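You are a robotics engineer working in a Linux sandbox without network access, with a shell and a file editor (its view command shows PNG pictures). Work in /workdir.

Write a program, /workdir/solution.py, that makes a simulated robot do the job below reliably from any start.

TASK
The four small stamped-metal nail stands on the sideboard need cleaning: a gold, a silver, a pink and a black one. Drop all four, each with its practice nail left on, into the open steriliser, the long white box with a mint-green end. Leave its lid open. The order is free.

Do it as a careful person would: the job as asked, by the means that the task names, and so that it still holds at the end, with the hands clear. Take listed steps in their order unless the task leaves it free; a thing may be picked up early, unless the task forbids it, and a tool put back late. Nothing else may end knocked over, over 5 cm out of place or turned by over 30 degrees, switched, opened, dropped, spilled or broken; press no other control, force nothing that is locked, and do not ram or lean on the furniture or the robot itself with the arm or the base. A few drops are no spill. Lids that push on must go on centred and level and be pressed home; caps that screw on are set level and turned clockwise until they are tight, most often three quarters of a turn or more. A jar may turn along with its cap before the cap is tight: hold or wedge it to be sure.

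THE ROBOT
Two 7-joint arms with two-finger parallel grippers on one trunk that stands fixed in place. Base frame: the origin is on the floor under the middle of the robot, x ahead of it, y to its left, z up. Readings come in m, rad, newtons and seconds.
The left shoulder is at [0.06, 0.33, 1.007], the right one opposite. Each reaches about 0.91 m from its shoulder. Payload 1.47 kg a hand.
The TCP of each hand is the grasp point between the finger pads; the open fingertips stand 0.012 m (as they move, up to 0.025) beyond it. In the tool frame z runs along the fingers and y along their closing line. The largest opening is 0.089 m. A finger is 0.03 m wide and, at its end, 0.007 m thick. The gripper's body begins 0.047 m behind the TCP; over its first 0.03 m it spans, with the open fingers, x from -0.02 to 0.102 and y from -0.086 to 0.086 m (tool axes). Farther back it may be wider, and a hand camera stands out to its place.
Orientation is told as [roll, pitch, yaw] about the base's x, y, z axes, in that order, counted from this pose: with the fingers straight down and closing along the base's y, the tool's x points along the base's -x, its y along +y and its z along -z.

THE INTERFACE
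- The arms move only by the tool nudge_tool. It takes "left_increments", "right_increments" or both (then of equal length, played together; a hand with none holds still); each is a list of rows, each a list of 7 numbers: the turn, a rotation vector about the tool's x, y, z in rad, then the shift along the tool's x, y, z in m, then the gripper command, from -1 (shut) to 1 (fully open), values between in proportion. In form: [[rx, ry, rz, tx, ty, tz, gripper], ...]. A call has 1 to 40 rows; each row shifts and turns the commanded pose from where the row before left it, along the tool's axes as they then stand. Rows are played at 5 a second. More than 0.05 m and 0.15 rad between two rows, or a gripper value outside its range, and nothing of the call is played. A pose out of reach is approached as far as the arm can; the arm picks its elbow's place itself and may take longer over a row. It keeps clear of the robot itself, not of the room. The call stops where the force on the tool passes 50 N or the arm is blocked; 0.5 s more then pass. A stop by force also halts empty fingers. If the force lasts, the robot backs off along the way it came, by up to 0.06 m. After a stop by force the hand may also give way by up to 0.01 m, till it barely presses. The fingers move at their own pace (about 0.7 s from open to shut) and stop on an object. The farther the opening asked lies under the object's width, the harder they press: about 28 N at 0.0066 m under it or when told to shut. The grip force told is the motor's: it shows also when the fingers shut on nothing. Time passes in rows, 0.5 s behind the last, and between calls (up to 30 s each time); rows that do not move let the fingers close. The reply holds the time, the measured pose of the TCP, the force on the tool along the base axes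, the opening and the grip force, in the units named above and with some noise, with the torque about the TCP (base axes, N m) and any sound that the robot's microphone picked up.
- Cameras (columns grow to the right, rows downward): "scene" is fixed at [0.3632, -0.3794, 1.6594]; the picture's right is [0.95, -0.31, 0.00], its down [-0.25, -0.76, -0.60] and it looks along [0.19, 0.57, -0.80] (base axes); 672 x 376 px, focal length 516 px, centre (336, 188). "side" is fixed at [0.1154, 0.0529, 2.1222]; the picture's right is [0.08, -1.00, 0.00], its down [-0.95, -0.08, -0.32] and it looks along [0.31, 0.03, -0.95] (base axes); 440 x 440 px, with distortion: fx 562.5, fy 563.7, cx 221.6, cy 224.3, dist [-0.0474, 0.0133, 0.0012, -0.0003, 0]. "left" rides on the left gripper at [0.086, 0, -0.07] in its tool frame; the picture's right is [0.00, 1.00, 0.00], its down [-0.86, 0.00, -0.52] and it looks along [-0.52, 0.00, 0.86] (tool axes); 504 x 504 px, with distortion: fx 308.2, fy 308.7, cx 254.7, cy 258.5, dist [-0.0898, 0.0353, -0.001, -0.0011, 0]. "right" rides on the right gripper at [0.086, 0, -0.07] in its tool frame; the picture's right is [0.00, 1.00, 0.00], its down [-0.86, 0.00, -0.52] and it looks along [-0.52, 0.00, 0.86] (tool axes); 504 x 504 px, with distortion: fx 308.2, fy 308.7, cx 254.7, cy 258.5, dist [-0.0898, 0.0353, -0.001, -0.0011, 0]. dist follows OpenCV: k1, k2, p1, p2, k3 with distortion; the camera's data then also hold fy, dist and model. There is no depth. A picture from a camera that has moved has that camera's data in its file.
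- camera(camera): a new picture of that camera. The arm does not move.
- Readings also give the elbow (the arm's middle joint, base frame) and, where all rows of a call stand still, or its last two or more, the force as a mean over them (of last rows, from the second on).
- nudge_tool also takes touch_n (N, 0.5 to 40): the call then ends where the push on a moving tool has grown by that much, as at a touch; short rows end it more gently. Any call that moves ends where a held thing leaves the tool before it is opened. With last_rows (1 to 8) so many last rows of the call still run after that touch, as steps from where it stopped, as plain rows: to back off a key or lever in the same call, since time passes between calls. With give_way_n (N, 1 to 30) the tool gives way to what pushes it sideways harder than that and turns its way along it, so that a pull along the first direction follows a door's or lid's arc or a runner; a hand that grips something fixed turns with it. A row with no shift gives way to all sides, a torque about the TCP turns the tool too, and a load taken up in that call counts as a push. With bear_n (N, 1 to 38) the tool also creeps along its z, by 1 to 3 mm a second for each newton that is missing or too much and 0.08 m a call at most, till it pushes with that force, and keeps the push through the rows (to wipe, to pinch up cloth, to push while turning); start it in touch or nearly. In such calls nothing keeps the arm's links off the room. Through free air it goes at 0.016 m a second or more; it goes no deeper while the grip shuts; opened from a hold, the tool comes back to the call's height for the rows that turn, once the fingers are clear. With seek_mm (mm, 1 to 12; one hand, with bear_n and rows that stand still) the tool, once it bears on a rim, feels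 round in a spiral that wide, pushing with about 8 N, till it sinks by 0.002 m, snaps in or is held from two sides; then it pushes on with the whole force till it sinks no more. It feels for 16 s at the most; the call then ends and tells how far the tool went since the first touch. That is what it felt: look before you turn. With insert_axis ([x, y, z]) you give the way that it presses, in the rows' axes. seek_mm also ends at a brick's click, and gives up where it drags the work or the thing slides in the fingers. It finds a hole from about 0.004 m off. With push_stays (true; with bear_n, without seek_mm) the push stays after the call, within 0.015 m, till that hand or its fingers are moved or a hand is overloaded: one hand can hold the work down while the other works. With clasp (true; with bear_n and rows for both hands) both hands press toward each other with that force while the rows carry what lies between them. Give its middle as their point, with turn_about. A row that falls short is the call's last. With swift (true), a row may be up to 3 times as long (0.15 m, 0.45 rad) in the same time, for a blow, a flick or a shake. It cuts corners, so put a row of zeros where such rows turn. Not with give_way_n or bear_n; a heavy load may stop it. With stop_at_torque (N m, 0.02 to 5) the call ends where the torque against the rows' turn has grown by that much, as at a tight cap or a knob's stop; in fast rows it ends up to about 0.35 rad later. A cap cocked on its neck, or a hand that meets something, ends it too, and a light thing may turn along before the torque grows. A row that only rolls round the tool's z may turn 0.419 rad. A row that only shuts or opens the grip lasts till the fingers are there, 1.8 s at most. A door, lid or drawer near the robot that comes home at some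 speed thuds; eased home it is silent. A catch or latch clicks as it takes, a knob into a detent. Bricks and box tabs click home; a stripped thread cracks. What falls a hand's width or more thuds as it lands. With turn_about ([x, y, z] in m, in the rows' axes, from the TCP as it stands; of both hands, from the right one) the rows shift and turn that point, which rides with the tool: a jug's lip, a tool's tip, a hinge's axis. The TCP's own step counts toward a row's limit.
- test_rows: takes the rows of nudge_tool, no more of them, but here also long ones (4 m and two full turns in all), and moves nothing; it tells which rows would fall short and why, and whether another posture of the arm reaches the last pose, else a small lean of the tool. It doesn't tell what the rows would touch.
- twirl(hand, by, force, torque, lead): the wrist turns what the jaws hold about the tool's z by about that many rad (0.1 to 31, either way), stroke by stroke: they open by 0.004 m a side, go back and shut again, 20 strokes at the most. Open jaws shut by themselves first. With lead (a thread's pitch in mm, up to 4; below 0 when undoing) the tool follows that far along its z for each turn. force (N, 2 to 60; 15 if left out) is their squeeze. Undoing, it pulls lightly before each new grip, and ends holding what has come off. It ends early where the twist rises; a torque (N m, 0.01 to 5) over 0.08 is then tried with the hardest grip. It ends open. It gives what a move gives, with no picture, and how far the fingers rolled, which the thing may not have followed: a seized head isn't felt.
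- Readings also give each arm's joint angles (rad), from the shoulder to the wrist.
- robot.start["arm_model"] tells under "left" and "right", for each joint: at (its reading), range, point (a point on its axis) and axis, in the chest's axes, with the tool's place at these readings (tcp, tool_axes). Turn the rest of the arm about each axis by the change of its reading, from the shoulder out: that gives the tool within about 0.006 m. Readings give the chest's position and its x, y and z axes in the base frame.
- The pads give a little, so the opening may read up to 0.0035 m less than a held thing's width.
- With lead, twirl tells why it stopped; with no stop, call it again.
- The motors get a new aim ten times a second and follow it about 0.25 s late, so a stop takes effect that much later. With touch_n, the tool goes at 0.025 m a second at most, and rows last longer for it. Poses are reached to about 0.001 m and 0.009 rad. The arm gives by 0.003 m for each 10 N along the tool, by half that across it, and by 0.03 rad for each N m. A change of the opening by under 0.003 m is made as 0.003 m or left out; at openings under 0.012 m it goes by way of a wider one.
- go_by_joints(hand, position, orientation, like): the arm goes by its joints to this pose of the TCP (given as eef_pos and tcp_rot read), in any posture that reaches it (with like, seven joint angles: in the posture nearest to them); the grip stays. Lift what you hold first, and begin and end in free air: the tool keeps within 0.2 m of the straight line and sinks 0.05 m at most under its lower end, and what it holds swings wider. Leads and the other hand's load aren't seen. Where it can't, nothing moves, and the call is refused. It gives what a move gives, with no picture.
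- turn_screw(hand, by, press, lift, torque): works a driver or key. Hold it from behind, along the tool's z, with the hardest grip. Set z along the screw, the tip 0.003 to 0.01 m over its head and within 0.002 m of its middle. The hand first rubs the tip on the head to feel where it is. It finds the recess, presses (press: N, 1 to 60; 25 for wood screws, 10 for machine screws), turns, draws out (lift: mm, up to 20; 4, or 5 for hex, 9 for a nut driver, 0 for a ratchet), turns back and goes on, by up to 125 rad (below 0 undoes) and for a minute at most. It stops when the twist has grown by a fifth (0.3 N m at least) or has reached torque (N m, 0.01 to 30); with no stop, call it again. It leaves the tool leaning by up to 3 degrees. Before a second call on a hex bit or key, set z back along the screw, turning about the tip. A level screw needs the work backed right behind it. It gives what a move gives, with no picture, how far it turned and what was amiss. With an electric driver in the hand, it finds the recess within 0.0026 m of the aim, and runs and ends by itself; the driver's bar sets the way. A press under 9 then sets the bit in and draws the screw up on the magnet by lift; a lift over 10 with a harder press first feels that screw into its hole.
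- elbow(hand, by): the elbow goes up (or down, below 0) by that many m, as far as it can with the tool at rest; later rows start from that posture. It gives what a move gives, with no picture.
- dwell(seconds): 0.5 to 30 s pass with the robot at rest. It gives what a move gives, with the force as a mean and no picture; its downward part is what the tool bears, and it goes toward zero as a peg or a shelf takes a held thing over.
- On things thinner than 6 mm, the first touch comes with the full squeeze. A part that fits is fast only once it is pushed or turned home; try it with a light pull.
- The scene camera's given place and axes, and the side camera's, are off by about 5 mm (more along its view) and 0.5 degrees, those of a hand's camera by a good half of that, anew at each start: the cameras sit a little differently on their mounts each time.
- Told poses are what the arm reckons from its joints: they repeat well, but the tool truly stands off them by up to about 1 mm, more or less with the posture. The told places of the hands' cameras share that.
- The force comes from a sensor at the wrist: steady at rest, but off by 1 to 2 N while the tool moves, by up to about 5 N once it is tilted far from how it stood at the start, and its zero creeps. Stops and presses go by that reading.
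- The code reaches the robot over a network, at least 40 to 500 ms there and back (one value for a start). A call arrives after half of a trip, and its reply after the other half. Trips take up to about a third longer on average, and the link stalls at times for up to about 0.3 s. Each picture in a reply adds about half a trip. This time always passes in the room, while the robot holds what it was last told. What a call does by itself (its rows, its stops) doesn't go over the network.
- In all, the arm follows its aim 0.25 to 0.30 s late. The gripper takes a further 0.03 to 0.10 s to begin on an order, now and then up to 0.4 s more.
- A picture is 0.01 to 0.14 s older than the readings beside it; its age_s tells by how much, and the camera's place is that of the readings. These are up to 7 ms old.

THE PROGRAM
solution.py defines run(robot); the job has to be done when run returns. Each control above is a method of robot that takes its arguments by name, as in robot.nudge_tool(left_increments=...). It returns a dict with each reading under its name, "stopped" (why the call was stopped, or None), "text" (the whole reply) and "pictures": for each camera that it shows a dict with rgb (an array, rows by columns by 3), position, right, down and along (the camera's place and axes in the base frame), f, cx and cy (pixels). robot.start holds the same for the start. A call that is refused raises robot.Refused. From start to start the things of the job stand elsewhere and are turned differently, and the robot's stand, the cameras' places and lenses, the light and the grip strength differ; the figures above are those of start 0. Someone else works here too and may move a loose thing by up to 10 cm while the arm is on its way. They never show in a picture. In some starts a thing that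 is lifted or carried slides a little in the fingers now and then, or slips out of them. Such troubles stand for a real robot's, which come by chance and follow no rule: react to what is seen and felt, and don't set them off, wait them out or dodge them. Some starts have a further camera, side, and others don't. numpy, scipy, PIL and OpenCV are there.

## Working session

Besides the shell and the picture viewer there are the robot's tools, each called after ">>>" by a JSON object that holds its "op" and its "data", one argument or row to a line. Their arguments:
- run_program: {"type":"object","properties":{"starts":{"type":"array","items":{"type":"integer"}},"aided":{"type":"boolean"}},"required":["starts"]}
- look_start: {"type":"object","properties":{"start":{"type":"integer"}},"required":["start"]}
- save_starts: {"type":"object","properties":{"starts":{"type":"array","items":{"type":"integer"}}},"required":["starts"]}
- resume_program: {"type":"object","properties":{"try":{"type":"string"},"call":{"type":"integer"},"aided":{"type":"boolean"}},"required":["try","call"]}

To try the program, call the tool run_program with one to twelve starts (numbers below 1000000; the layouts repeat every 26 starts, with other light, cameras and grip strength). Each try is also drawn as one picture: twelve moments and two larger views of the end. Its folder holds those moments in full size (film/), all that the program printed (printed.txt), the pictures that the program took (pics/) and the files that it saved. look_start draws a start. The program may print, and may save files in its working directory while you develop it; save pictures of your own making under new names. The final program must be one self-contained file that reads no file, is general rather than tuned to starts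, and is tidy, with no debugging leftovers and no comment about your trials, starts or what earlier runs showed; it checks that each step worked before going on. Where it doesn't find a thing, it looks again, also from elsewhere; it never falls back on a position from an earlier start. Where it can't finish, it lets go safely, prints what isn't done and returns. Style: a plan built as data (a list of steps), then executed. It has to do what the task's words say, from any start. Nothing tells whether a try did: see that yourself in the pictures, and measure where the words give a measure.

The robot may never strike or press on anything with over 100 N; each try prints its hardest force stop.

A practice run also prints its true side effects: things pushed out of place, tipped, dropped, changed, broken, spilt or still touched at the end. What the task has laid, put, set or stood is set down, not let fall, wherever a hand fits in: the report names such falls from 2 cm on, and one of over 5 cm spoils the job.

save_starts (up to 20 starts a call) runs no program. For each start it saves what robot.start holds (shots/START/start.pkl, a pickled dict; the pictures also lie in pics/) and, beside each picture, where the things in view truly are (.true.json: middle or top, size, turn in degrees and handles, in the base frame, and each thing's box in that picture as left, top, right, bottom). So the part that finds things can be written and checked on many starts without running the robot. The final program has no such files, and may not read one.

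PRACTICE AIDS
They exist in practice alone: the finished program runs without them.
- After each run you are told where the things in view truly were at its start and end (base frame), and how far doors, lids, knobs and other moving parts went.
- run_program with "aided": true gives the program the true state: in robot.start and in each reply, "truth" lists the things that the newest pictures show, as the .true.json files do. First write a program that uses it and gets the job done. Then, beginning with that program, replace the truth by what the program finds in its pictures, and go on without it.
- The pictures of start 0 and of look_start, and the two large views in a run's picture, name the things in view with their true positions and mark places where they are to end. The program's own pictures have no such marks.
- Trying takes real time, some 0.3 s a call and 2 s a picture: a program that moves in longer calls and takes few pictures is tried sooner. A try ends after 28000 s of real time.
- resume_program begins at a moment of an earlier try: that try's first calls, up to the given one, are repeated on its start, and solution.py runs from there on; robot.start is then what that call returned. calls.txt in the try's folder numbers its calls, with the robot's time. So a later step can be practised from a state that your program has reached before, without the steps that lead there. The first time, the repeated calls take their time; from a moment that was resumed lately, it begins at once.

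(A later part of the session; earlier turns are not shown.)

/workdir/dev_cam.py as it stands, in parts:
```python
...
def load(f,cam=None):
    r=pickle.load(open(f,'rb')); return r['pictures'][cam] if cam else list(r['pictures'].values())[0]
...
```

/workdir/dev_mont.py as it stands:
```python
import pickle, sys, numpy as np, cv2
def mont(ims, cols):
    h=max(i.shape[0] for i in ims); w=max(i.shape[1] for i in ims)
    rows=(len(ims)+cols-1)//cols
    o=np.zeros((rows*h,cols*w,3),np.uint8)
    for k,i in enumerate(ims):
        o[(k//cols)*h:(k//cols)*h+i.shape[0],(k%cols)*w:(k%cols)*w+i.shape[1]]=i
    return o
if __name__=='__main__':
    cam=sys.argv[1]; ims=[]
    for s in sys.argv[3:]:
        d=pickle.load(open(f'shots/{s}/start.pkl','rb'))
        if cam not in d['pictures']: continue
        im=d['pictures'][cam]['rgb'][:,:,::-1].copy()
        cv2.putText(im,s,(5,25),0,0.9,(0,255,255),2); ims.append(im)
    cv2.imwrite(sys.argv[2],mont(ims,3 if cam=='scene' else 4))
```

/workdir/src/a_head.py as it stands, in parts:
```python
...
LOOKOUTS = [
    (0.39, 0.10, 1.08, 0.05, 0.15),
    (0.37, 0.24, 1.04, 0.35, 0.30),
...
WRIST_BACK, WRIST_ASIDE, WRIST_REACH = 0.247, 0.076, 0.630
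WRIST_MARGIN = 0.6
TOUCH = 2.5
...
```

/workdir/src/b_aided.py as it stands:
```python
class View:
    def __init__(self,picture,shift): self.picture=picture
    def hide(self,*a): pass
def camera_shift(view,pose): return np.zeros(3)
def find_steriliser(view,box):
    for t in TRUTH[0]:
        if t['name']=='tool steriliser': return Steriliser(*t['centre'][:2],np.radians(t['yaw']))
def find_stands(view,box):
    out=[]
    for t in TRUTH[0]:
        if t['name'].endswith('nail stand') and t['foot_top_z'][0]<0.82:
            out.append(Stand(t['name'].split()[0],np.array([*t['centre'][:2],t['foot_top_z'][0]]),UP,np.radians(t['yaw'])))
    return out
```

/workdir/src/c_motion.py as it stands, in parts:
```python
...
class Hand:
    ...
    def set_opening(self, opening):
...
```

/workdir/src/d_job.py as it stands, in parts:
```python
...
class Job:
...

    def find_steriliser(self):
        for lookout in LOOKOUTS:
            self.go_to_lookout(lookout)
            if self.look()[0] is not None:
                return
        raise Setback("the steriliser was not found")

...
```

View /workdir/runs/006_start0/film.png

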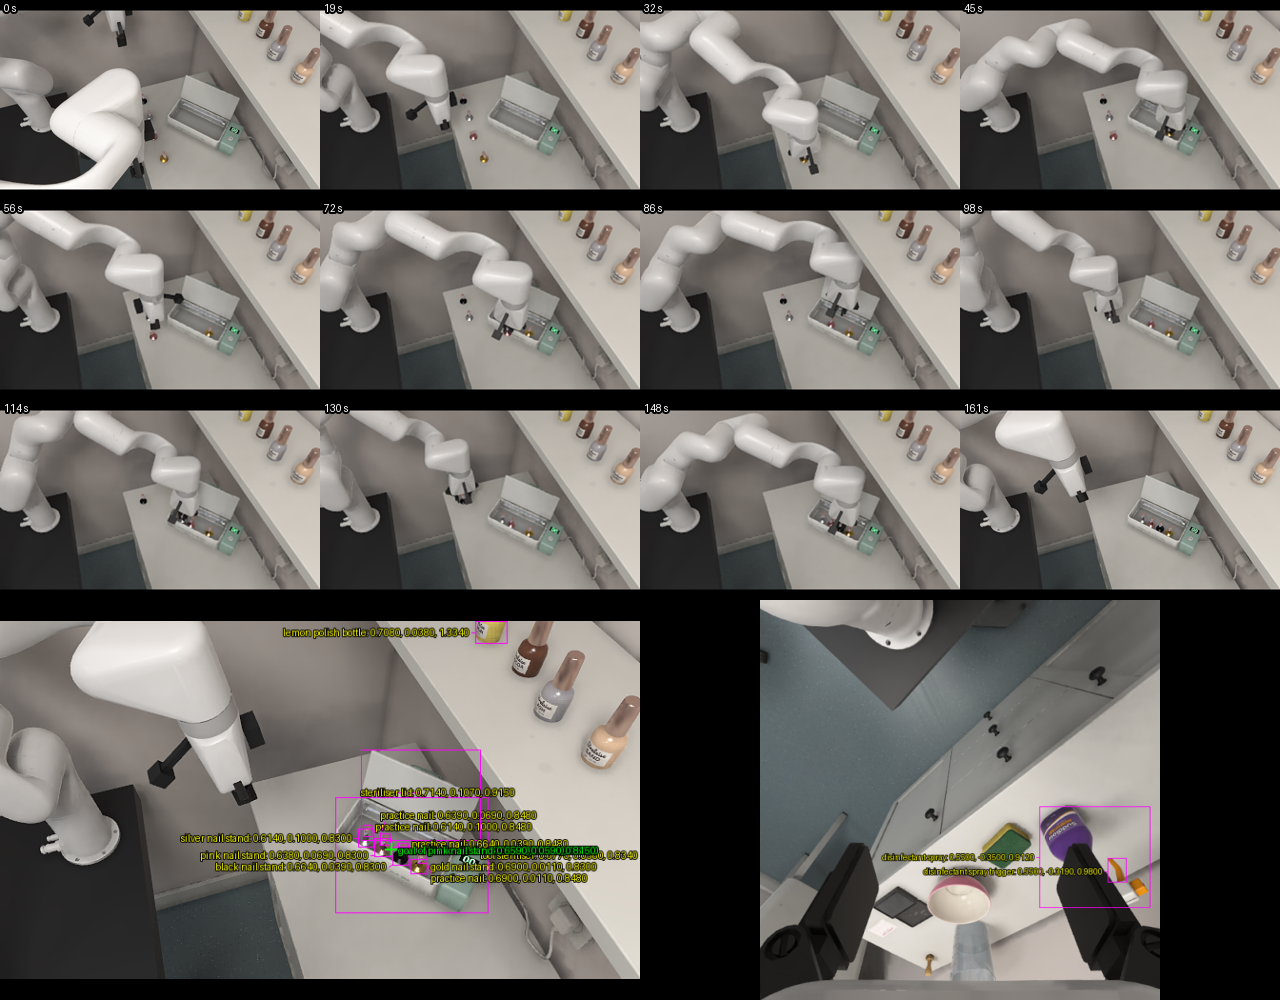

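```bash
cd /workdir; head -32 runs/006_start0/log.txt | cut -c1-190; cat > dev_views.py <<'E'
import sys,pickle,glob,cv2
from dev_mont import mont
run=glob.glob(f'runs/{sys.argv[1]}_*')[0]; ims=[]
for n in sys.argv[2:]:
    d=pickle.load(open(f'{run}/v{int(n):02d}.pkl','rb')); im=d['picture']['rgb'][:,:,::-1].copy(); cv2.putText(im,n,(5,25),0,0.9,(0,255,255),2); ims.append(im)
cv2.imwrite('view/a.png',mont(ims,min(4,len(ims))))
E
ls runs/006_start0 | tr '\n' ' '
```

```text
2.9 [0.445, 0.3593, 1.0873] [-0.002, 0.0, 0.002] F[0.0, 0.2, -0.1] gap 0.0887 0.0 j7 2.737 elb [0.0472, 0.2172, 1.282]  []
11.7 [0.3987, 0.1424, 1.0809] [-0.101, -0.068, 1.063] F[-0.2, 0.0, 0.0] gap 0.0887 0.0 j7 -1.635 elb [-0.014, 0.328, 1.2948]  []
14.3 [0.3902, 0.1002, 1.0798] [-0.002, -0.15, 0.047] F[0.2, 0.2, -0.1] gap 0.0887 0.0 j7 -2.485 elb [0.003, 0.3421, 1.2988]  []
look 1
16.2 [0.3901, 0.1002, 1.0799] [-0.002, -0.15, 0.049] F[0.0, 0.1, 0.2] gap 0.0887 0.0 j7 -2.485 elb [0.003, 0.3421, 1.2988]  []
look 2
   box [ 6.77e-01  3.80e-02 -5.00e+01] gold[ 0.49 -0.03  0.8 ]a-90s0.00 silver[0.49 0.16 0.8 ]a-90s0.00 black[0.49 0.25 0.8 ]a-90s0.00 pink[0.48 0.07 0.8 ]a0s0.00
19.0 [0.3797, 0.1008, 0.9302] [0.007, 0.001, 0.049] F[0.3, -0.1, -0.3] gap 0.0399 0.0 j7 -2.506 elb [0.046, 0.325, 1.3041]  []
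22.6 [0.4901, -0.0302, 0.9302] [0.002, 0.0, 1.576] F[0.1, 0.2, 0.2] gap 0.0399 0.1 j7 -0.813 elb [0.1822, 0.2491, 1.2659]  []
look 3
   box [ 6.77e-01  3.80e-02 -5.00e+01] gold[ 0.49 -0.03  0.8 ]a-90s0.00 silver[0.49 0.16 0.8 ]a-90s0.00 black[0.49 0.25 0.8 ]a-90s0.00 pink[0.48 0.07 0.8 ]a0s0.00
24.9 [0.4906, -0.0296, 0.8848] [-0.007, 0.002, 1.567] F[-0.2, 0.2, 0.1] gap 0.0399 0.0 j7 -0.81 elb [0.192, 0.2431, 1.2591]  []
look 4
   box [ 6.77e-01  3.80e-02 -5.00e+01] gold[ 0.49 -0.03  0.8 ]a-90s0.00 silver[0.49 0.16 0.8 ]a-90s0.00 black[0.49 0.25 0.8 ]a-90s0.00 pink[0.48 0.07 0.8 ]a0s0.00
27.1 [0.4898, -0.0306, 0.8729] [0.0, 0.0, 1.574] F[-0.1, 0.2, 0.0] gap 0.0399 0.0 j7 -0.799 elb [0.197, 0.241, 1.2561]  []
29.6 [0.49, -0.0296, 0.8402] [0.0, 0.0, 1.574] F[0.3, -0.2, 0.0] gap 0.0399 0.1 j7 -0.792 elb [0.2059, 0.2349, 1.2481]  []
31.6 [0.4899, -0.0296, 0.8398] [0.0, 0.0, 1.566] F[0.1, 0.1, 0.2] gap 0.0112 28.2 j7 -0.799 elb [0.2069, 0.235, 1.2481]  []
33.7 [0.4902, -0.029, 0.9301] [0.0, 0.0, 1.568] F[-0.2, 0.1, -0.5] gap 0.0112 28.0 j7 -0.822 elb [0.1821, 0.2499, 1.2661]  []
36.5 [0.5894, 0.0023, 0.9301] [0.004, 0.002, 0.697] F[-0.3, -0.1, -0.5] gap 0.0112 27.5 j7 -1.787 elb [0.246, 0.2501, 1.225]  []
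look 5
   box [ 6.77e-01  3.80e-02 -5.00e+01] silver[0.49 0.16 0.8 ]a-90s0.00 black[0.49 0.25 0.8 ]a-90s0.00 pink[0.48 0.07 0.8 ]a0s0.00
39.1 [0.6867, 0.0127, 0.9293] [-0.093, -0.038, 0.701] F[0.1, -0.3, -0.3] gap 0.0112 28.1 j7 -1.881 elb [0.2939, 0.2361, 1.1649]  []
look 6
   box [ 6.77e-01  3.80e-02 -5.00e+01] silver[0.49 0.16 0.8 ]a-90s0.00 black[0.49 0.25 0.8 ]a-90s0.00 pink[0.48 0.07 0.8 ]a0s0.00
41.0 [0.6871, 0.0109, 0.9184] [-0.093, -0.038, 0.701] F[-0.1, -0.1, 0.1] gap 0.0112 28.2 j7 -1.878 elb [0.2962, 0.2359, 1.1629]  []
45.2 [0.6879, 0.0124, 0.8539] [-0.093, -0.038, 0.701] F[0.0, -0.1, -0.3] gap 0.0112 28.2 j7 -1.864 elb [0.3028, 0.2371, 1.1519]  []
47.0 [0.6879, 0.0124, 0.8538] [-0.093, -0.038, 0.701] F[-0.1, 0.1, -0.3] gap 0.0213 0.1 j7 -1.864 elb [0.303, 0.2379, 1.152]  []
48.7 [0.6873, 0.0125, 0.9297] [-0.094, -0.038, 0.702] F[0.1, -0.1, 0.1] gap 0.0213 0.1 j7 -1.881 elb [0.295, 0.236, 1.1641]  []
50.5 [0.6582, 0.0611, 0.9301] [0.0, -0.003, 0.694] F[-0.1, 0.0, -0.2] gap 0.0213 0.1 j7 -1.923 elb [0.28, 0.2601, 1.195]  []
look 7
   box [ 6.77e-01  3.80e-02 -5.00e+01] gold[0.69  0.011 0.812]a-140s0.00 silver[0.49 0.16 0.8 ]a-90s0.00 black[0.49 0.25 0.8 ]a-90s0.00 pink[0.48 0.07 0.8 ]a0s0.00
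56.0 [0.4797, 0.0688, 0.9306] [0.002, 0.004, -3.139] F[0.2, 0.2, 0.4] gap 0.0405 0.1 j7 0.565 elb [0.1338, 0.2861, 1.2919]  []
calls.txt film film.png log.txt pics printed.txt solution.py v01.pkl v02.pkl v03.pkl v04.pkl v05.pkl v06.pkl v07.pkl v08.pkl v09.pkl v10.pkl v11.pkl v12.pkl v13.pkl v14.pkl v15.pkl v16.pkl v17.pkl v18.pkl v19.pkl v20.pkl v21.pkl v22.pkl v23.pkl 
```

```bash
cd /workdir; python3 dev_views.py 006 2 3 4 5 6 7 20 23; sed -i 's/WRIST_MARGIN = 0.6/WRIST_MARGIN = 0.45/' src/a_head.py; cd src; cat a_head.py b_aided.py c_motion.py d_job.py z_log.py > ../solution.py
```

```text
(no output)
```

View /workdir/view/a.png

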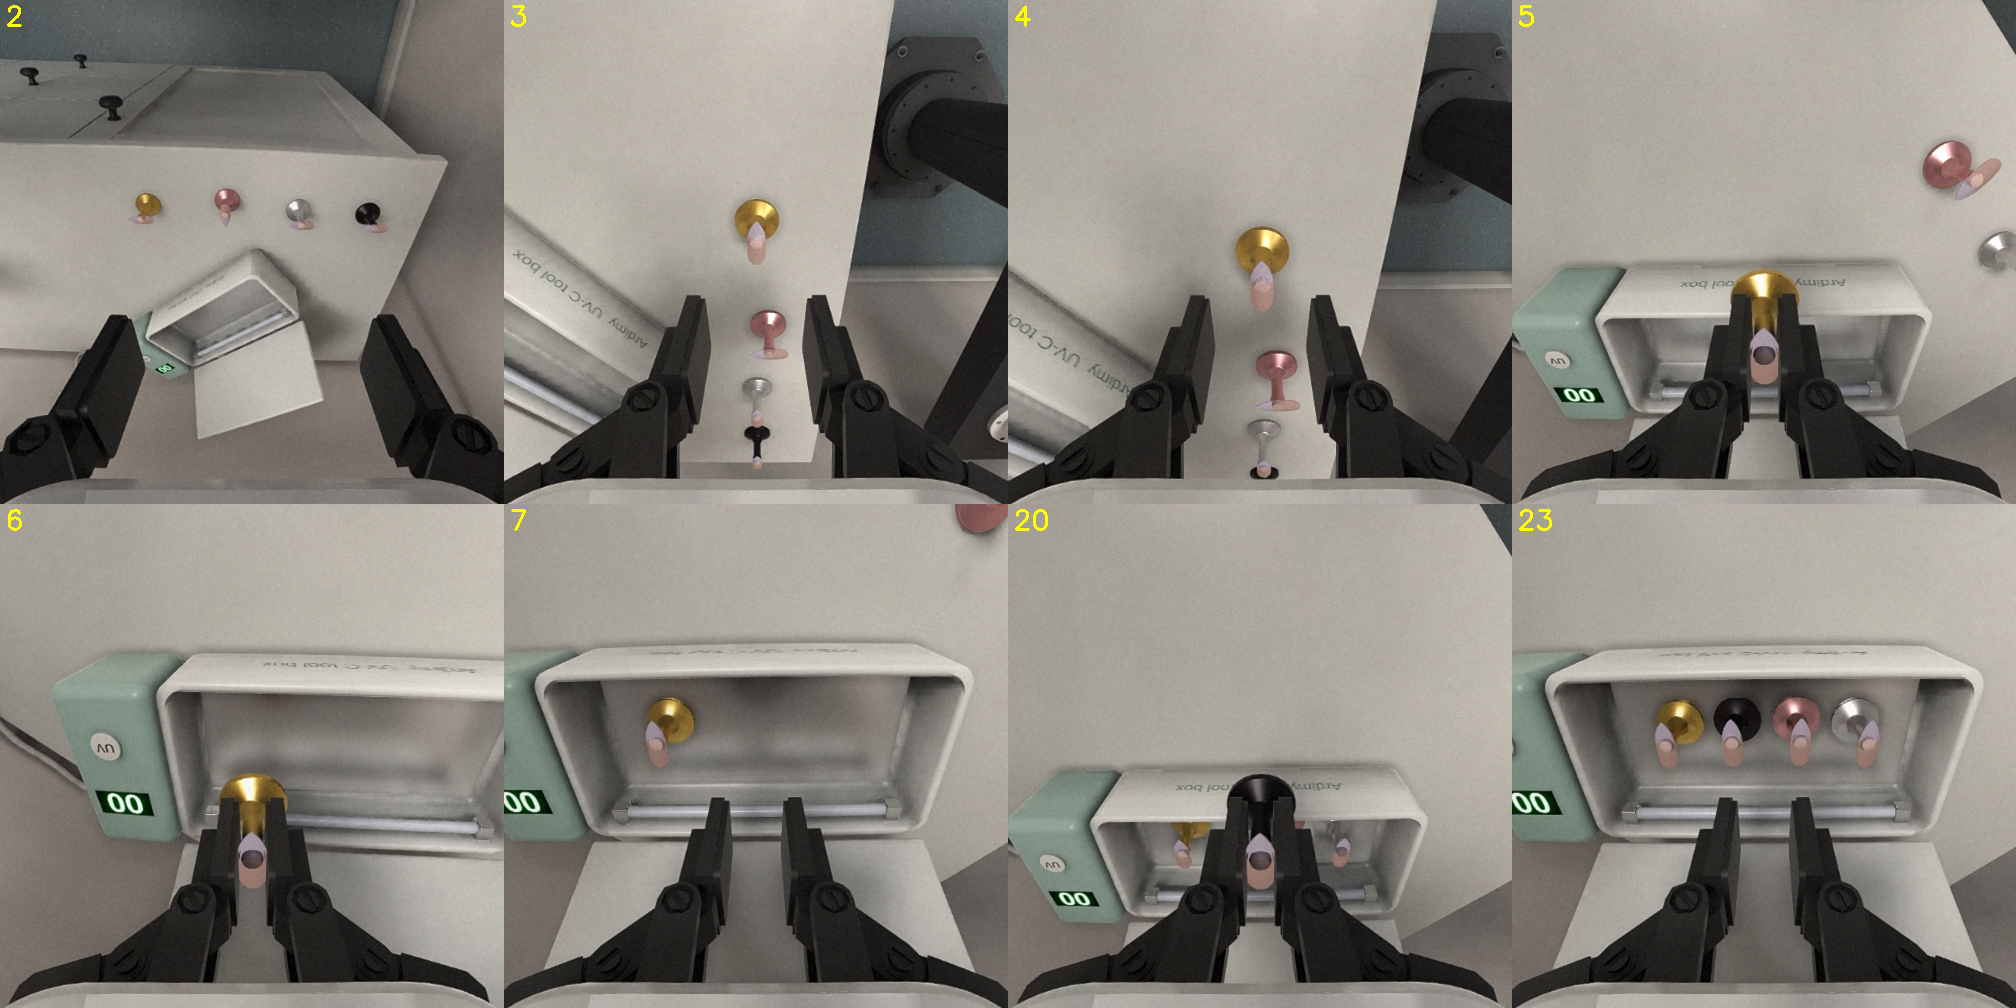

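```bash
cd /workdir/src; python3 - <<'E'
s=open('a_head.py').read()
s=s.replace("(0.39, 0.10, 1.08, 0.05, 0.15),","(0.40, 0.12, 1.08, 0.00, 0.30),")
open('a_head.py','w').write(s)
s=open('d_job.py').read()
s=s.replace("""    def find_steriliser(self):
        for lookout""","""    def find_steriliser(self):
        if not self.hand.holding:
            self.hand.set_opening(0.014)
        for lookout""")
open('d_job.py','w').write(s)
E
cat a_head.py b_aided.py c_motion.py d_job.py z_log.py > ../solution.py
```

```text
(no output)
```

>>> {"op": "run_program", "data": {
  "starts": [18,19,5,11,15,4,2],
  "aided": true
}}

```text
start 18: the program ran to its end; ended at 180 s after 96 calls; force stops 0; side effects: none; picture: runs/007_start18/film.png
truly, at the start (base frame, m): gold nail stand middle [0.44, -0.03, 0.818], turned -90.0 degrees; tool steriliser middle [0.649, 0.002, 0.834], turned 7.0 degrees; silver nail stand middle [0.44, 0.16, 0.818], turned -90.0 degrees; black nail stand middle [0.44, 0.25, 0.818], turned -90.0 degrees; pink nail stand middle [0.43, 0.07, 0.818], turned 0.0 degrees; practice nail middle [0.44, -0.03, 0.836], turned -90.0 degrees; disinfectant spray trigger middle [0.5, -0.319, 0.98], turned to -0.0 degrees (shut 0.0, open 20.0); practice nail middle [0.44, 0.25, 0.836], turned -90.0 degrees; practice nail middle [0.43, 0.07, 0.836], turned 0.0 degrees; steriliser lid middle [0.612, 0.071, 0.915], turned to 105.0 degrees (shut 0.0, open 105.0); practice nail middle [0.44, 0.16, 0.836], turned -90.0 degrees; disinfectant spray middle [0.5, -0.35, 0.912], turned -90.0 degrees; sand polish bottle middle [0.658, -0.166, 1.334], turned -77.0 degrees; tool steriliser plug middle [0.788, -0.2, 0.92], turned -90.0 degrees
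truly, at the end (base frame, m): gold nail stand middle [0.681, -0.001, 0.83], turned -82.0 degrees; tool steriliser middle [0.649, 0.002, 0.834], turned 7.0 degrees; silver nail stand middle [0.562, -0.015, 0.83], turned -83.0 degrees; black nail stand middle [0.641, -0.006, 0.83], turned -83.0 degrees; pink nail stand middle [0.602, -0.011, 0.83], turned 97.0 degrees; steriliser lid middle [0.612, 0.071, 0.915], turned to 105.0 degrees (shut 0.0, open 105.0); disinfectant spray trigger middle [0.5, -0.319, 0.98], turned to -0.0 degrees (shut 0.0, open 20.0); practice nail middle [0.562, -0.015, 0.848], turned -83.0 degrees; practice nail middle [0.602, -0.011, 0.848], turned 97.0 degrees; practice nail middle [0.641, -0.006, 0.848], turned -83.0 degrees; disinfectant spray middle [0.5, -0.35, 0.912], turned -90.0 degrees; practice nail middle [0.681, -0.001, 0.848], turned -82.0 degrees; sponge middle [0.47, -0.48, 0.816]; steriliser start button middle [0.761, -0.005, 0.868], slid to -0.0 (shut 0.0, open 0.002)
truly, parts that move: disinfectant spray trigger turns from 0 (shut) to 20 (open) degrees: -0 at the start, -0 to -0 on the way, -0 at the end; steriliser lid turns from 0 (shut) to 105 (open) degrees: 105 at the start, 105 to 105 on the way, 105 at the end; steriliser start button slides from 0 (shut) to 2 (open) mm: -0 at the start, -0 to -0 on the way, -0 at the end; top sideboard drawer slides from 0 (shut) to 308 (open) mm: 0 at the start, 0 to 0 on the way, 0 at the end; left sideboard door turns from 0 (shut) to 108 (open) degrees: 0 at the start, 0 to 0 on the way, 0 at the end
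The gold stand is in the steriliser.
The pink stand is in the steriliser.
The silver stand is in the steriliser.
The black stand is in the steriliser.
max elbow y 0.348 cpu 5.6

start 19: the program ran to its end; ended at 154 s after 87 calls; force stops 0; side effects: none; picture: runs/007_start19/film.png
truly, at the start (base frame, m): gold nail stand middle [0.44, 0.02, 0.818], turned -90.0 degrees; tool steriliser middle [0.61, 0.154, 0.834], turned -129.0 degrees; silver nail stand middle [0.44, 0.21, 0.818], turned -90.0 degrees; black nail stand middle [0.44, 0.3, 0.818], turned -90.0 degrees; pink nail stand middle [0.43, 0.12, 0.818], turned 0.0 degrees; practice nail middle [0.44, 0.02, 0.836], turned -90.0 degrees; disinfectant spray trigger middle [0.5, -0.269, 0.98], turned to -0.0 degrees (shut 0.0, open 20.0); steriliser start button middle [0.524, 0.082, 0.868], slid to -0.0 (shut 0.0, open 0.002); practice nail middle [0.43, 0.12, 0.836], turned 0.0 degrees; practice nail middle [0.44, 0.3, 0.836], turned -90.0 degrees; practice nail middle [0.44, 0.21, 0.836], turned -90.0 degrees; plum polish bottle middle [0.65, 0.36, 1.334], turned -104.0 degrees; ash polish bottle middle [0.65, -0.048, 1.334], turned -86.0 degrees; disinfectant spray middle [0.5, -0.3, 0.912], turned -90.0 degrees; coral polish bottle middle [0.658, 0.292, 1.334], turned -95.0 degrees; sand polish bottle middle [0.658, -0.116, 1.334], turned -77.0 degrees
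truly, at the end (base frame, m): gold nail stand middle [0.585, 0.135, 0.83], turned -175.0 degrees; tool steriliser middle [0.61, 0.154, 0.834], turned -129.0 degrees; silver nail stand middle [0.667, 0.236, 0.83], turned -163.0 degrees; black nail stand middle [0.61, 0.167, 0.83], turned -133.0 degrees; pink nail stand middle [0.634, 0.198, 0.83], turned 13.0 degrees; steriliser start button middle [0.524, 0.082, 0.868], slid to -0.0 (shut 0.0, open 0.002); practice nail middle [0.586, 0.135, 0.848], turned -175.0 degrees; disinfectant spray trigger middle [0.5, -0.269, 0.98], turned to -0.0 degrees (shut 0.0, open 20.0); practice nail middle [0.61, 0.167, 0.848], turned -133.0 degrees; steriliser lid middle [0.685, 0.13, 0.915], turned to 105.0 degrees (shut 0.0, open 105.0); practice nail middle [0.634, 0.198, 0.848], turned 13.0 degrees; sky polish bottle middle [0.65, 0.156, 1.334], turned -77.0 degrees; lemon polish bottle middle [0.658, 0.088, 1.334], turned -104.0 degrees; disinfectant spray middle [0.5, -0.3, 0.912], turned -90.0 degrees; practice nail middle [0.667, 0.236, 0.848], turned -163.0 degrees; cocoa polish bottle middle [0.666, 0.02, 1.334], turned -95.0 degrees
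truly, parts that move: disinfectant spray trigger turns from 0 (shut) to 20 (open) degrees: -0 at the start, -0 to -0 on the way, -0 at the end; steriliser start button slides from 0 (shut) to 2 (open) mm: -0 at the start, -0 to -0 on the way, -0 at the end; steriliser lid turns from 0 (shut) to 105 (open) degrees: 105 at the start, 105 to 105 on the way, 105 at the end; top sideboard drawer slides from 0 (shut) to 308 (open) mm: 0 at the start, 0 to 0 on the way, 0 at the end; left sideboard door turns from 0 (shut) to 108 (open) degrees: 0 at the start, 0 to 0 on the way, 0 at the end
The gold stand is in the steriliser.
The pink stand is in the steriliser.
The silver stand is in the steriliser.
The black stand is in the steriliser.
max elbow y 0.4009 cpu 6.3

start 5: the program ran to its end; ended at 167 s after 83 calls; force stops 0; side effects: none; picture: runs/007_start5/film.png
truly, at the start (base frame, m): gold nail stand middle [0.49, -0.03, 0.818], turned -90.0 degrees; tool steriliser middle [0.717, 0.089, 0.834], turned -81.0 degrees; silver nail stand middle [0.49, 0.16, 0.818], turned -90.0 degrees; black nail stand middle [0.49, 0.25, 0.818], turned -90.0 degrees; pink nail stand middle [0.48, 0.07, 0.818], turned 0.0 degrees; disinfectant spray trigger middle [0.55, -0.319, 0.98], turned to -0.0 degrees (shut 0.0, open 20.0); practice nail middle [0.49, -0.03, 0.836], turned -90.0 degrees; practice nail middle [0.48, 0.07, 0.836], turned 0.0 degrees; ash polish bottle middle [0.7, -0.098, 1.334], turned -86.0 degrees; practice nail middle [0.49, 0.25, 0.836], turned -90.0 degrees; practice nail middle [0.49, 0.16, 0.836], turned -90.0 degrees; disinfectant spray middle [0.55, -0.35, 0.912], turned -90.0 degrees; sand polish bottle middle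 [0.708, -0.166, 1.334], turned -77.0 degrees; cocoa polish bottle middle [0.716, -0.03, 1.334], turned -95.0 degrees; lemon polish bottle middle [0.708, 0.038, 1.334], turned -104.0 degrees; sky polish bottle middle [0.7, 0.106, 1.334], turned -77.0 degrees
truly, at the end (base frame, m): gold nail stand middle [0.715, 0.057, 0.83], turned -171.0 degrees; tool steriliser middle [0.717, 0.089, 0.834], turned -81.0 degrees; silver nail stand middle [0.695, 0.175, 0.83], turned -168.0 degrees; black nail stand middle [0.708, 0.097, 0.83], turned -171.0 degrees; pink nail stand middle [0.701, 0.136, 0.83], turned 9.0 degrees; disinfectant spray trigger middle [0.55, -0.319, 0.98], turned to -0.0 degrees (shut 0.0, open 20.0); practice nail middle [0.701, 0.136, 0.848], turned 9.0 degrees; practice nail middle [0.696, 0.175, 0.848], turned -168.0 degrees; practice nail middle [0.708, 0.097, 0.848], turned -171.0 degrees; sky polish bottle middle [0.7, 0.106, 1.334], turned -77.0 degrees; practice nail middle [0.715, 0.057, 0.848], turned -171.0 degrees; disinfectant spray middle [0.55, -0.35, 0.912], turned -90.0 degrees; lemon polish bottle middle [0.708, 0.038, 1.334], turned -104.0 degrees; steriliser start button middle [0.713, -0.024, 0.868], slid to -0.0 (shut 0.0, open 0.002); steriliser lid middle [0.784, 0.128, 0.915], turned to 105.0 degrees (shut 0.0, open 105.0); cocoa polish bottle middle [0.716, -0.03, 1.334], turned -95.0 degrees
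truly, parts that move: disinfectant spray trigger turns from 0 (shut) to 20 (open) degrees: -0 at the start, -0 to -0 on the way, -0 at the end; steriliser start button slides from 0 (shut) to 2 (open) mm: -0 at the start, -0 to -0 on the way, -0 at the end; steriliser lid turns from 0 (shut) to 105 (open) degrees: 105 at the start, 105 to 105 on the way, 105 at the end; top sideboard drawer slides from 0 (shut) to 308 (open) mm: 0 at the start, 0 to 0 on the way, 0 at the end; left sideboard door turns from 0 (shut) to 108 (open) degrees: 0 at the start, 0 to 0 on the way, 0 at the end
The gold stand is in the steriliser.
The pink stand is in the steriliser.
The silver stand is in the steriliser.
The black stand is in the steriliser.
max elbow y 0.3902 cpu 3.9

start 11: the program ran to its end; ended at 144 s after 84 calls; force stops 0; side effects: none; picture: runs/007_start11/film.png
truly, at the start (base frame, m): gold nail stand middle [0.39, -0.03, 0.818], turned -90.0 degrees; tool steriliser middle [0.614, 0.135, 0.834], turned -81.0 degrees; silver nail stand middle [0.39, 0.16, 0.818], turned -90.0 degrees; black nail stand middle [0.39, 0.25, 0.818], turned -90.0 degrees; pink nail stand middle [0.38, 0.07, 0.818], turned 0.0 degrees; practice nail middle [0.39, -0.03, 0.836], turned -90.0 degrees; practice nail middle [0.38, 0.07, 0.836], turned 0.0 degrees; steriliser start button middle [0.609, 0.022, 0.868], slid to -0.0 (shut 0.0, open 0.002); practice nail middle [0.39, 0.16, 0.836], turned -90.0 degrees; ash polish bottle middle [0.6, -0.098, 1.334], turned -86.0 degrees; practice nail middle [0.39, 0.25, 0.836], turned -90.0 degrees; sand polish bottle middle [0.608, -0.166, 1.334], turned -77.0 degrees; disinfectant spray middle [0.45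, -0.35, 0.912], turned -90.0 degrees; steriliser lid middle [0.682, 0.174, 0.915], turned to 105.0 degrees (shut 0.0, open 105.0); tool steriliser plug middle [0.738, -0.2, 0.92], turned -90.0 degrees; tool steriliser cord middle [0.714, -0.124, 0.817]
truly, at the end (base frame, m): gold nail stand middle [0.612, 0.103, 0.83], turned -171.0 degrees; tool steriliser middle [0.614, 0.135, 0.834], turned -81.0 degrees; silver nail stand middle [0.604, 0.142, 0.83], turned -171.0 degrees; black nail stand middle [0.593, 0.222, 0.83], turned -165.0 degrees; pink nail stand middle [0.599, 0.183, 0.83], turned 10.0 degrees; disinfectant spray trigger middle [0.45, -0.319, 0.98], turned to -0.0 degrees (shut 0.0, open 20.0); practice nail middle [0.604, 0.142, 0.848], turned -171.0 degrees; practice nail middle [0.599, 0.183, 0.848], turned 10.0 degrees; steriliser start button middle [0.609, 0.022, 0.868], slid to -0.0 (shut 0.0, open 0.002); practice nail middle [0.612, 0.103, 0.848], turned -171.0 degrees; practice nail middle [0.593, 0.222, 0.848], turned -165.0 degrees; steriliser lid middle [0.682, 0.174, 0.915], turned to 105.0 degrees (shut 0.0, open 105.0); disinfectant spray middle [0.45, -0.35, 0.912], turned -90.0 degrees; ash polish bottle middle [0.6, -0.098, 1.334], turned -86.0 degrees; sponge middle [0.42, -0.48, 0.816]; sand polish bottle middle [0.608, -0.166, 1.334], turned -77.0 degrees
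truly, parts that move: steriliser start button slides from 0 (shut) to 2 (open) mm: -0 at the start, -0 to -0 on the way, -0 at the end; steriliser lid turns from 0 (shut) to 105 (open) degrees: 105 at the start, 105 to 105 on the way, 105 at the end; top sideboard drawer slides from 0 (shut) to 308 (open) mm: 0 at the start, 0 to 0 on the way, 0 at the end; left sideboard door turns from 0 (shut) to 108 (open) degrees: 0 at the start, 0 to 0 on the way, 0 at the end; disinfectant spray trigger turns from 0 (shut) to 20 (open) degrees: -0 at the start, -0 to -0 on the way, -0 at the end
The gold stand is in the steriliser.
The pink stand is in the steriliser.
The silver stand is in the steriliser.
The black stand is in the steriliser.
max elbow y 0.402 cpu 4.0

start 15: the program ran to its end; ended at 151 s after 83 calls; force stops 0; side effects: none; picture: runs/007_start15/film.png
truly, at the start (base frame, m): gold nail stand middle [0.39, -0.03, 0.818], turned -90.0 degrees; tool steriliser middle [0.534, 0.127, 0.834], turned -78.0 degrees; silver nail stand middle [0.39, 0.16, 0.818], turned -90.0 degrees; black nail stand middle [0.39, 0.25, 0.818], turned -90.0 degrees; pink nail stand middle [0.38, 0.07, 0.818], turned 0.0 degrees; practice nail middle [0.39, -0.03, 0.836], turned -90.0 degrees; practice nail middle [0.39, 0.25, 0.836], turned -90.0 degrees; practice nail middle [0.38, 0.07, 0.836], turned 0.0 degrees; practice nail middle [0.39, 0.16, 0.836], turned -90.0 degrees; ash polish bottle middle [0.6, -0.098, 1.334], turned -86.0 degrees; plum polish bottle middle [0.6, 0.31, 1.334], turned -104.0 degrees; coral polish bottle middle [0.608, 0.242, 1.334], turned -95.0 degrees; disinfectant spray trigger middle [0.45, -0.319, 0.98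], turned to -0.0 degrees (shut 0.0, open 20.0); cocoa polish bottle middle [0.616, -0.03, 1.334], turned -95.0 degrees; lemon polish bottle middle [0.608, 0.038, 1.334], turned -104.0 degrees; steriliser start button middle [0.535, 0.014, 0.868], slid to -0.0 (shut 0.0, open 0.002)
truly, at the end (base frame, m): gold nail stand middle [0.523, 0.134, 0.83], turned -168.0 degrees; tool steriliser middle [0.534, 0.127, 0.834], turned -78.0 degrees; silver nail stand middle [0.531, 0.095, 0.83], turned -168.0 degrees; black nail stand middle [0.516, 0.173, 0.83], turned -168.0 degrees; pink nail stand middle [0.508, 0.213, 0.83], turned 12.0 degrees; steriliser lid middle [0.599, 0.169, 0.915], turned to 105.0 degrees (shut 0.0, open 105.0); practice nail middle [0.523, 0.134, 0.848], turned -168.0 degrees; disinfectant spray trigger middle [0.45, -0.319, 0.98], turned to -0.0 degrees (shut 0.0, open 20.0); practice nail middle [0.516, 0.173, 0.848], turned -168.0 degrees; practice nail middle [0.532, 0.095, 0.848], turned -168.0 degrees; practice nail middle [0.508, 0.213, 0.848], turned 12.0 degrees; steriliser start button middle [0.535, 0.014, 0.868], slid to -0.0 (shut 0.0, open 0.002); sky polish bottle middle [0.6, 0.106, 1.334], turned -77.0 degrees; mint polish bottle middle [0.616, 0.174, 1.334], turned -86.0 degrees; lemon polish bottle middle [0.608, 0.038, 1.334], turned -104.0 degrees; disinfectant spray middle [0.45, -0.35, 0.912], turned -90.0 degrees
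truly, parts that move: disinfectant spray trigger turns from 0 (shut) to 20 (open) degrees: -0 at the start, -0 to -0 on the way, -0 at the end; steriliser start button slides from 0 (shut) to 2 (open) mm: -0 at the start, -0 to -0 on the way, -0 at the end; steriliser lid turns from 0 (shut) to 105 (open) degrees: 105 at the start, 105 to 105 on the way, 105 at the end; left sideboard door turns from 0 (shut) to 108 (open) degrees: 0 at the start, 0 to 0 on the way, 0 at the end
The gold stand is in the steriliser.
The pink stand is in the steriliser.
The silver stand is in the steriliser.
The black stand is in the steriliser.
max elbow y 0.392 cpu 3.7

start 4: the program ran to its end; ended at 154 s after 85 calls; force stops 0; side effects: none; picture: runs/007_start4/film.png
truly, at the start (base frame, m): gold nail stand middle [0.44, 0.02, 0.818], turned -90.0 degrees; tool steriliser middle [0.623, 0.205, 0.834], turned -100.0 degrees; silver nail stand middle [0.44, 0.21, 0.818], turned -90.0 degrees; black nail stand middle [0.44, 0.3, 0.818], turned -90.0 degrees; pink nail stand middle [0.43, 0.12, 0.818], turned 0.0 degrees; disinfectant spray trigger middle [0.5, -0.269, 0.98], turned to -0.0 degrees (shut 0.0, open 20.0); practice nail middle [0.44, 0.02, 0.836], turned -90.0 degrees; steriliser start button middle [0.582, 0.1, 0.868], slid to -0.0 (shut 0.0, open 0.002); cocoa polish bottle middle [0.666, 0.02, 1.334], turned -95.0 degrees; practice nail middle [0.43, 0.12, 0.836], turned 0.0 degrees; sand polish bottle middle [0.658, -0.116, 1.334], turned -77.0 degrees; lemon polish bottle middle [0.658, 0.088, 1.334], turned -104.0 degrees; ash brush cap middle [0.65, -0.048, 1.349], turned -86.0 degrees; plum polish bottle middle [0.65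, 0.36, 1.334], turned -104.0 degrees; cocoa brush cap middle [0.666, 0.02, 1.349], turned -95.0 degrees; sand brush cap middle [0.658, -0.116, 1.349], turned -77.0 degrees
truly, at the end (base frame, m): gold nail stand middle [0.617, 0.216, 0.83], turned -166.0 degrees; tool steriliser middle [0.623, 0.205, 0.834], turned -100.0 degrees; silver nail stand middle [0.611, 0.176, 0.83], turned -170.0 degrees; black nail stand middle [0.632, 0.305, 0.83], turned -104.0 degrees; pink nail stand middle [0.626, 0.264, 0.83], turned 19.0 degrees; steriliser start button middle [0.582, 0.1, 0.868], slid to -0.0 (shut 0.0, open 0.002); disinfectant spray trigger middle [0.5, -0.269, 0.98], turned to -0.0 degrees (shut 0.0, open 20.0); practice nail middle [0.611, 0.176, 0.848], turned -170.0 degrees; practice nail middle [0.617, 0.216, 0.848], turned -166.0 degrees; sky polish bottle middle [0.65, 0.156, 1.334], turned -77.0 degrees; practice nail middle [0.626, 0.264, 0.848], turned 19.0 degrees; steriliser lid middle [0.7, 0.22, 0.915], turned to 105.0 degrees (shut 0.0, open 105.0); lemon polish bottle middle [0.658, 0.088, 1.334], turned -104.0 degrees; disinfectant spray middle [0.5, -0.3, 0.912], turned -90.0 degrees; cocoa polish bottle middle [0.666, 0.02, 1.334], turned -95.0 degrees; mint polish bottle middle [0.666, 0.224, 1.334], turned -86.0 degrees
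truly, parts that move: disinfectant spray trigger turns from 0 (shut) to 20 (open) degrees: -0 at the start, -0 to -0 on the way, -0 at the end; steriliser start button slides from 0 (shut) to 2 (open) mm: -0 at the start, -0 to -0 on the way, -0 at the end; steriliser lid turns from 0 (shut) to 105 (open) degrees: 105 at the start, 105 to 105 on the way, 105 at the end; top sideboard drawer slides from 0 (shut) to 308 (open) mm: 0 at the start, 0 to 0 on the way, 0 at the end; left sideboard door turns from 0 (shut) to 108 (open) degrees: 0 at the start, 0 to 0 on the way, 0 at the end
The gold stand is in the steriliser.
The pink stand is in the steriliser.
The silver stand is in the steriliser.
The black stand is in the steriliser.
max elbow y 0.3891 cpu 5.0

start 2: the program ran to its end; ended at 141 s after 83 calls; force stops 0; side effects: none; picture: runs/007_start2/film.png
truly, at the start (base frame, m): gold nail stand middle [0.49, -0.03, 0.818], turned -90.0 degrees; tool steriliser middle [0.697, 0.154, 0.834], turned -96.0 degrees; silver nail stand middle [0.49, 0.16, 0.818], turned -90.0 degrees; black nail stand middle [0.49, 0.25, 0.818], turned -90.0 degrees; pink nail stand middle [0.48, 0.07, 0.818], turned 0.0 degrees; practice nail middle [0.49, 0.25, 0.836], turned -90.0 degrees; practice nail middle [0.49, 0.16, 0.836], turned -90.0 degrees; ash polish bottle middle [0.7, -0.098, 1.334], turned -86.0 degrees; disinfectant spray trigger middle [0.55, -0.319, 0.98], turned to -0.0 degrees (shut 0.0, open 20.0); cocoa polish bottle middle [0.716, -0.03, 1.334], turned -95.0 degrees; practice nail middle [0.49, -0.03, 0.836], turned -90.0 degrees; sand polish bottle middle [0.708, -0.166, 1.334], turned -77.0 degrees; ash brush cap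 middle [0.7, -0.098, 1.349], turned -86.0 degrees; lemon polish bottle middle [0.708, 0.038, 1.334], turned -104.0 degrees; practice nail middle [0.48, 0.07, 0.836], turned 0.0 degrees; cocoa brush cap middle [0.716, -0.03, 1.349], turned -95.0 degrees
truly, at the end (base frame, m): gold nail stand middle [0.691, 0.166, 0.83], turned -169.0 degrees; tool steriliser middle [0.697, 0.154, 0.834], turned -96.0 degrees; silver nail stand middle [0.697, 0.214, 0.83], turned -164.0 degrees; black nail stand middle [0.699, 0.254, 0.83], turned -100.0 degrees; pink nail stand middle [0.685, 0.125, 0.83], turned 7.0 degrees; disinfectant spray trigger middle [0.55, -0.319, 0.98], turned to -0.0 degrees (shut 0.0, open 20.0); steriliser start button middle [0.663, 0.046, 0.868], slid to -0.0 (shut 0.0, open 0.002); practice nail middle [0.685, 0.125, 0.848], turned 7.0 degrees; practice nail middle [0.691, 0.166, 0.848], turned -169.0 degrees; sky polish bottle middle [0.7, 0.106, 1.334], turned -77.0 degrees; practice nail middle [0.697, 0.214, 0.848], turned -164.0 degrees; disinfectant spray middle [0.55, -0.35, 0.912], turned -90.0 degrees; lemon polish bottle middle [0.708, 0.038, 1.334], turned -104.0 degrees; practice nail middle [0.699, 0.254, 0.848], turned -100.0 degrees; mint polish bottle middle [0.716, 0.174, 1.334], turned -86.0 degrees; steriliser lid middle [0.773, 0.174, 0.915], turned to 105.0 degrees (shut 0.0, open 105.0)
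truly, parts that move: disinfectant spray trigger turns from 0 (shut) to 20 (open) degrees: -0 at the start, -0 to -0 on the way, -0 at the end; steriliser start button slides from 0 (shut) to 2 (open) mm: -0 at the start, -0 to -0 on the way, -0 at the end; steriliser lid turns from 0 (shut) to 105 (open) degrees: 105 at the start, 105 to 105 on the way, 105 at the end; top sideboard drawer slides from 0 (shut) to 308 (open) mm: 0 at the start, 0 to 0 on the way, 0 at the end; left sideboard door turns from 0 (shut) to 108 (open) degrees: 0 at the start, 0 to 0 on the way, 0 at the end
The gold stand is in the steriliser.
The pink stand is in the steriliser.
The silver stand is in the steriliser.
The black stand is in the steriliser.
max elbow y 0.3942 cpu 4.6
```

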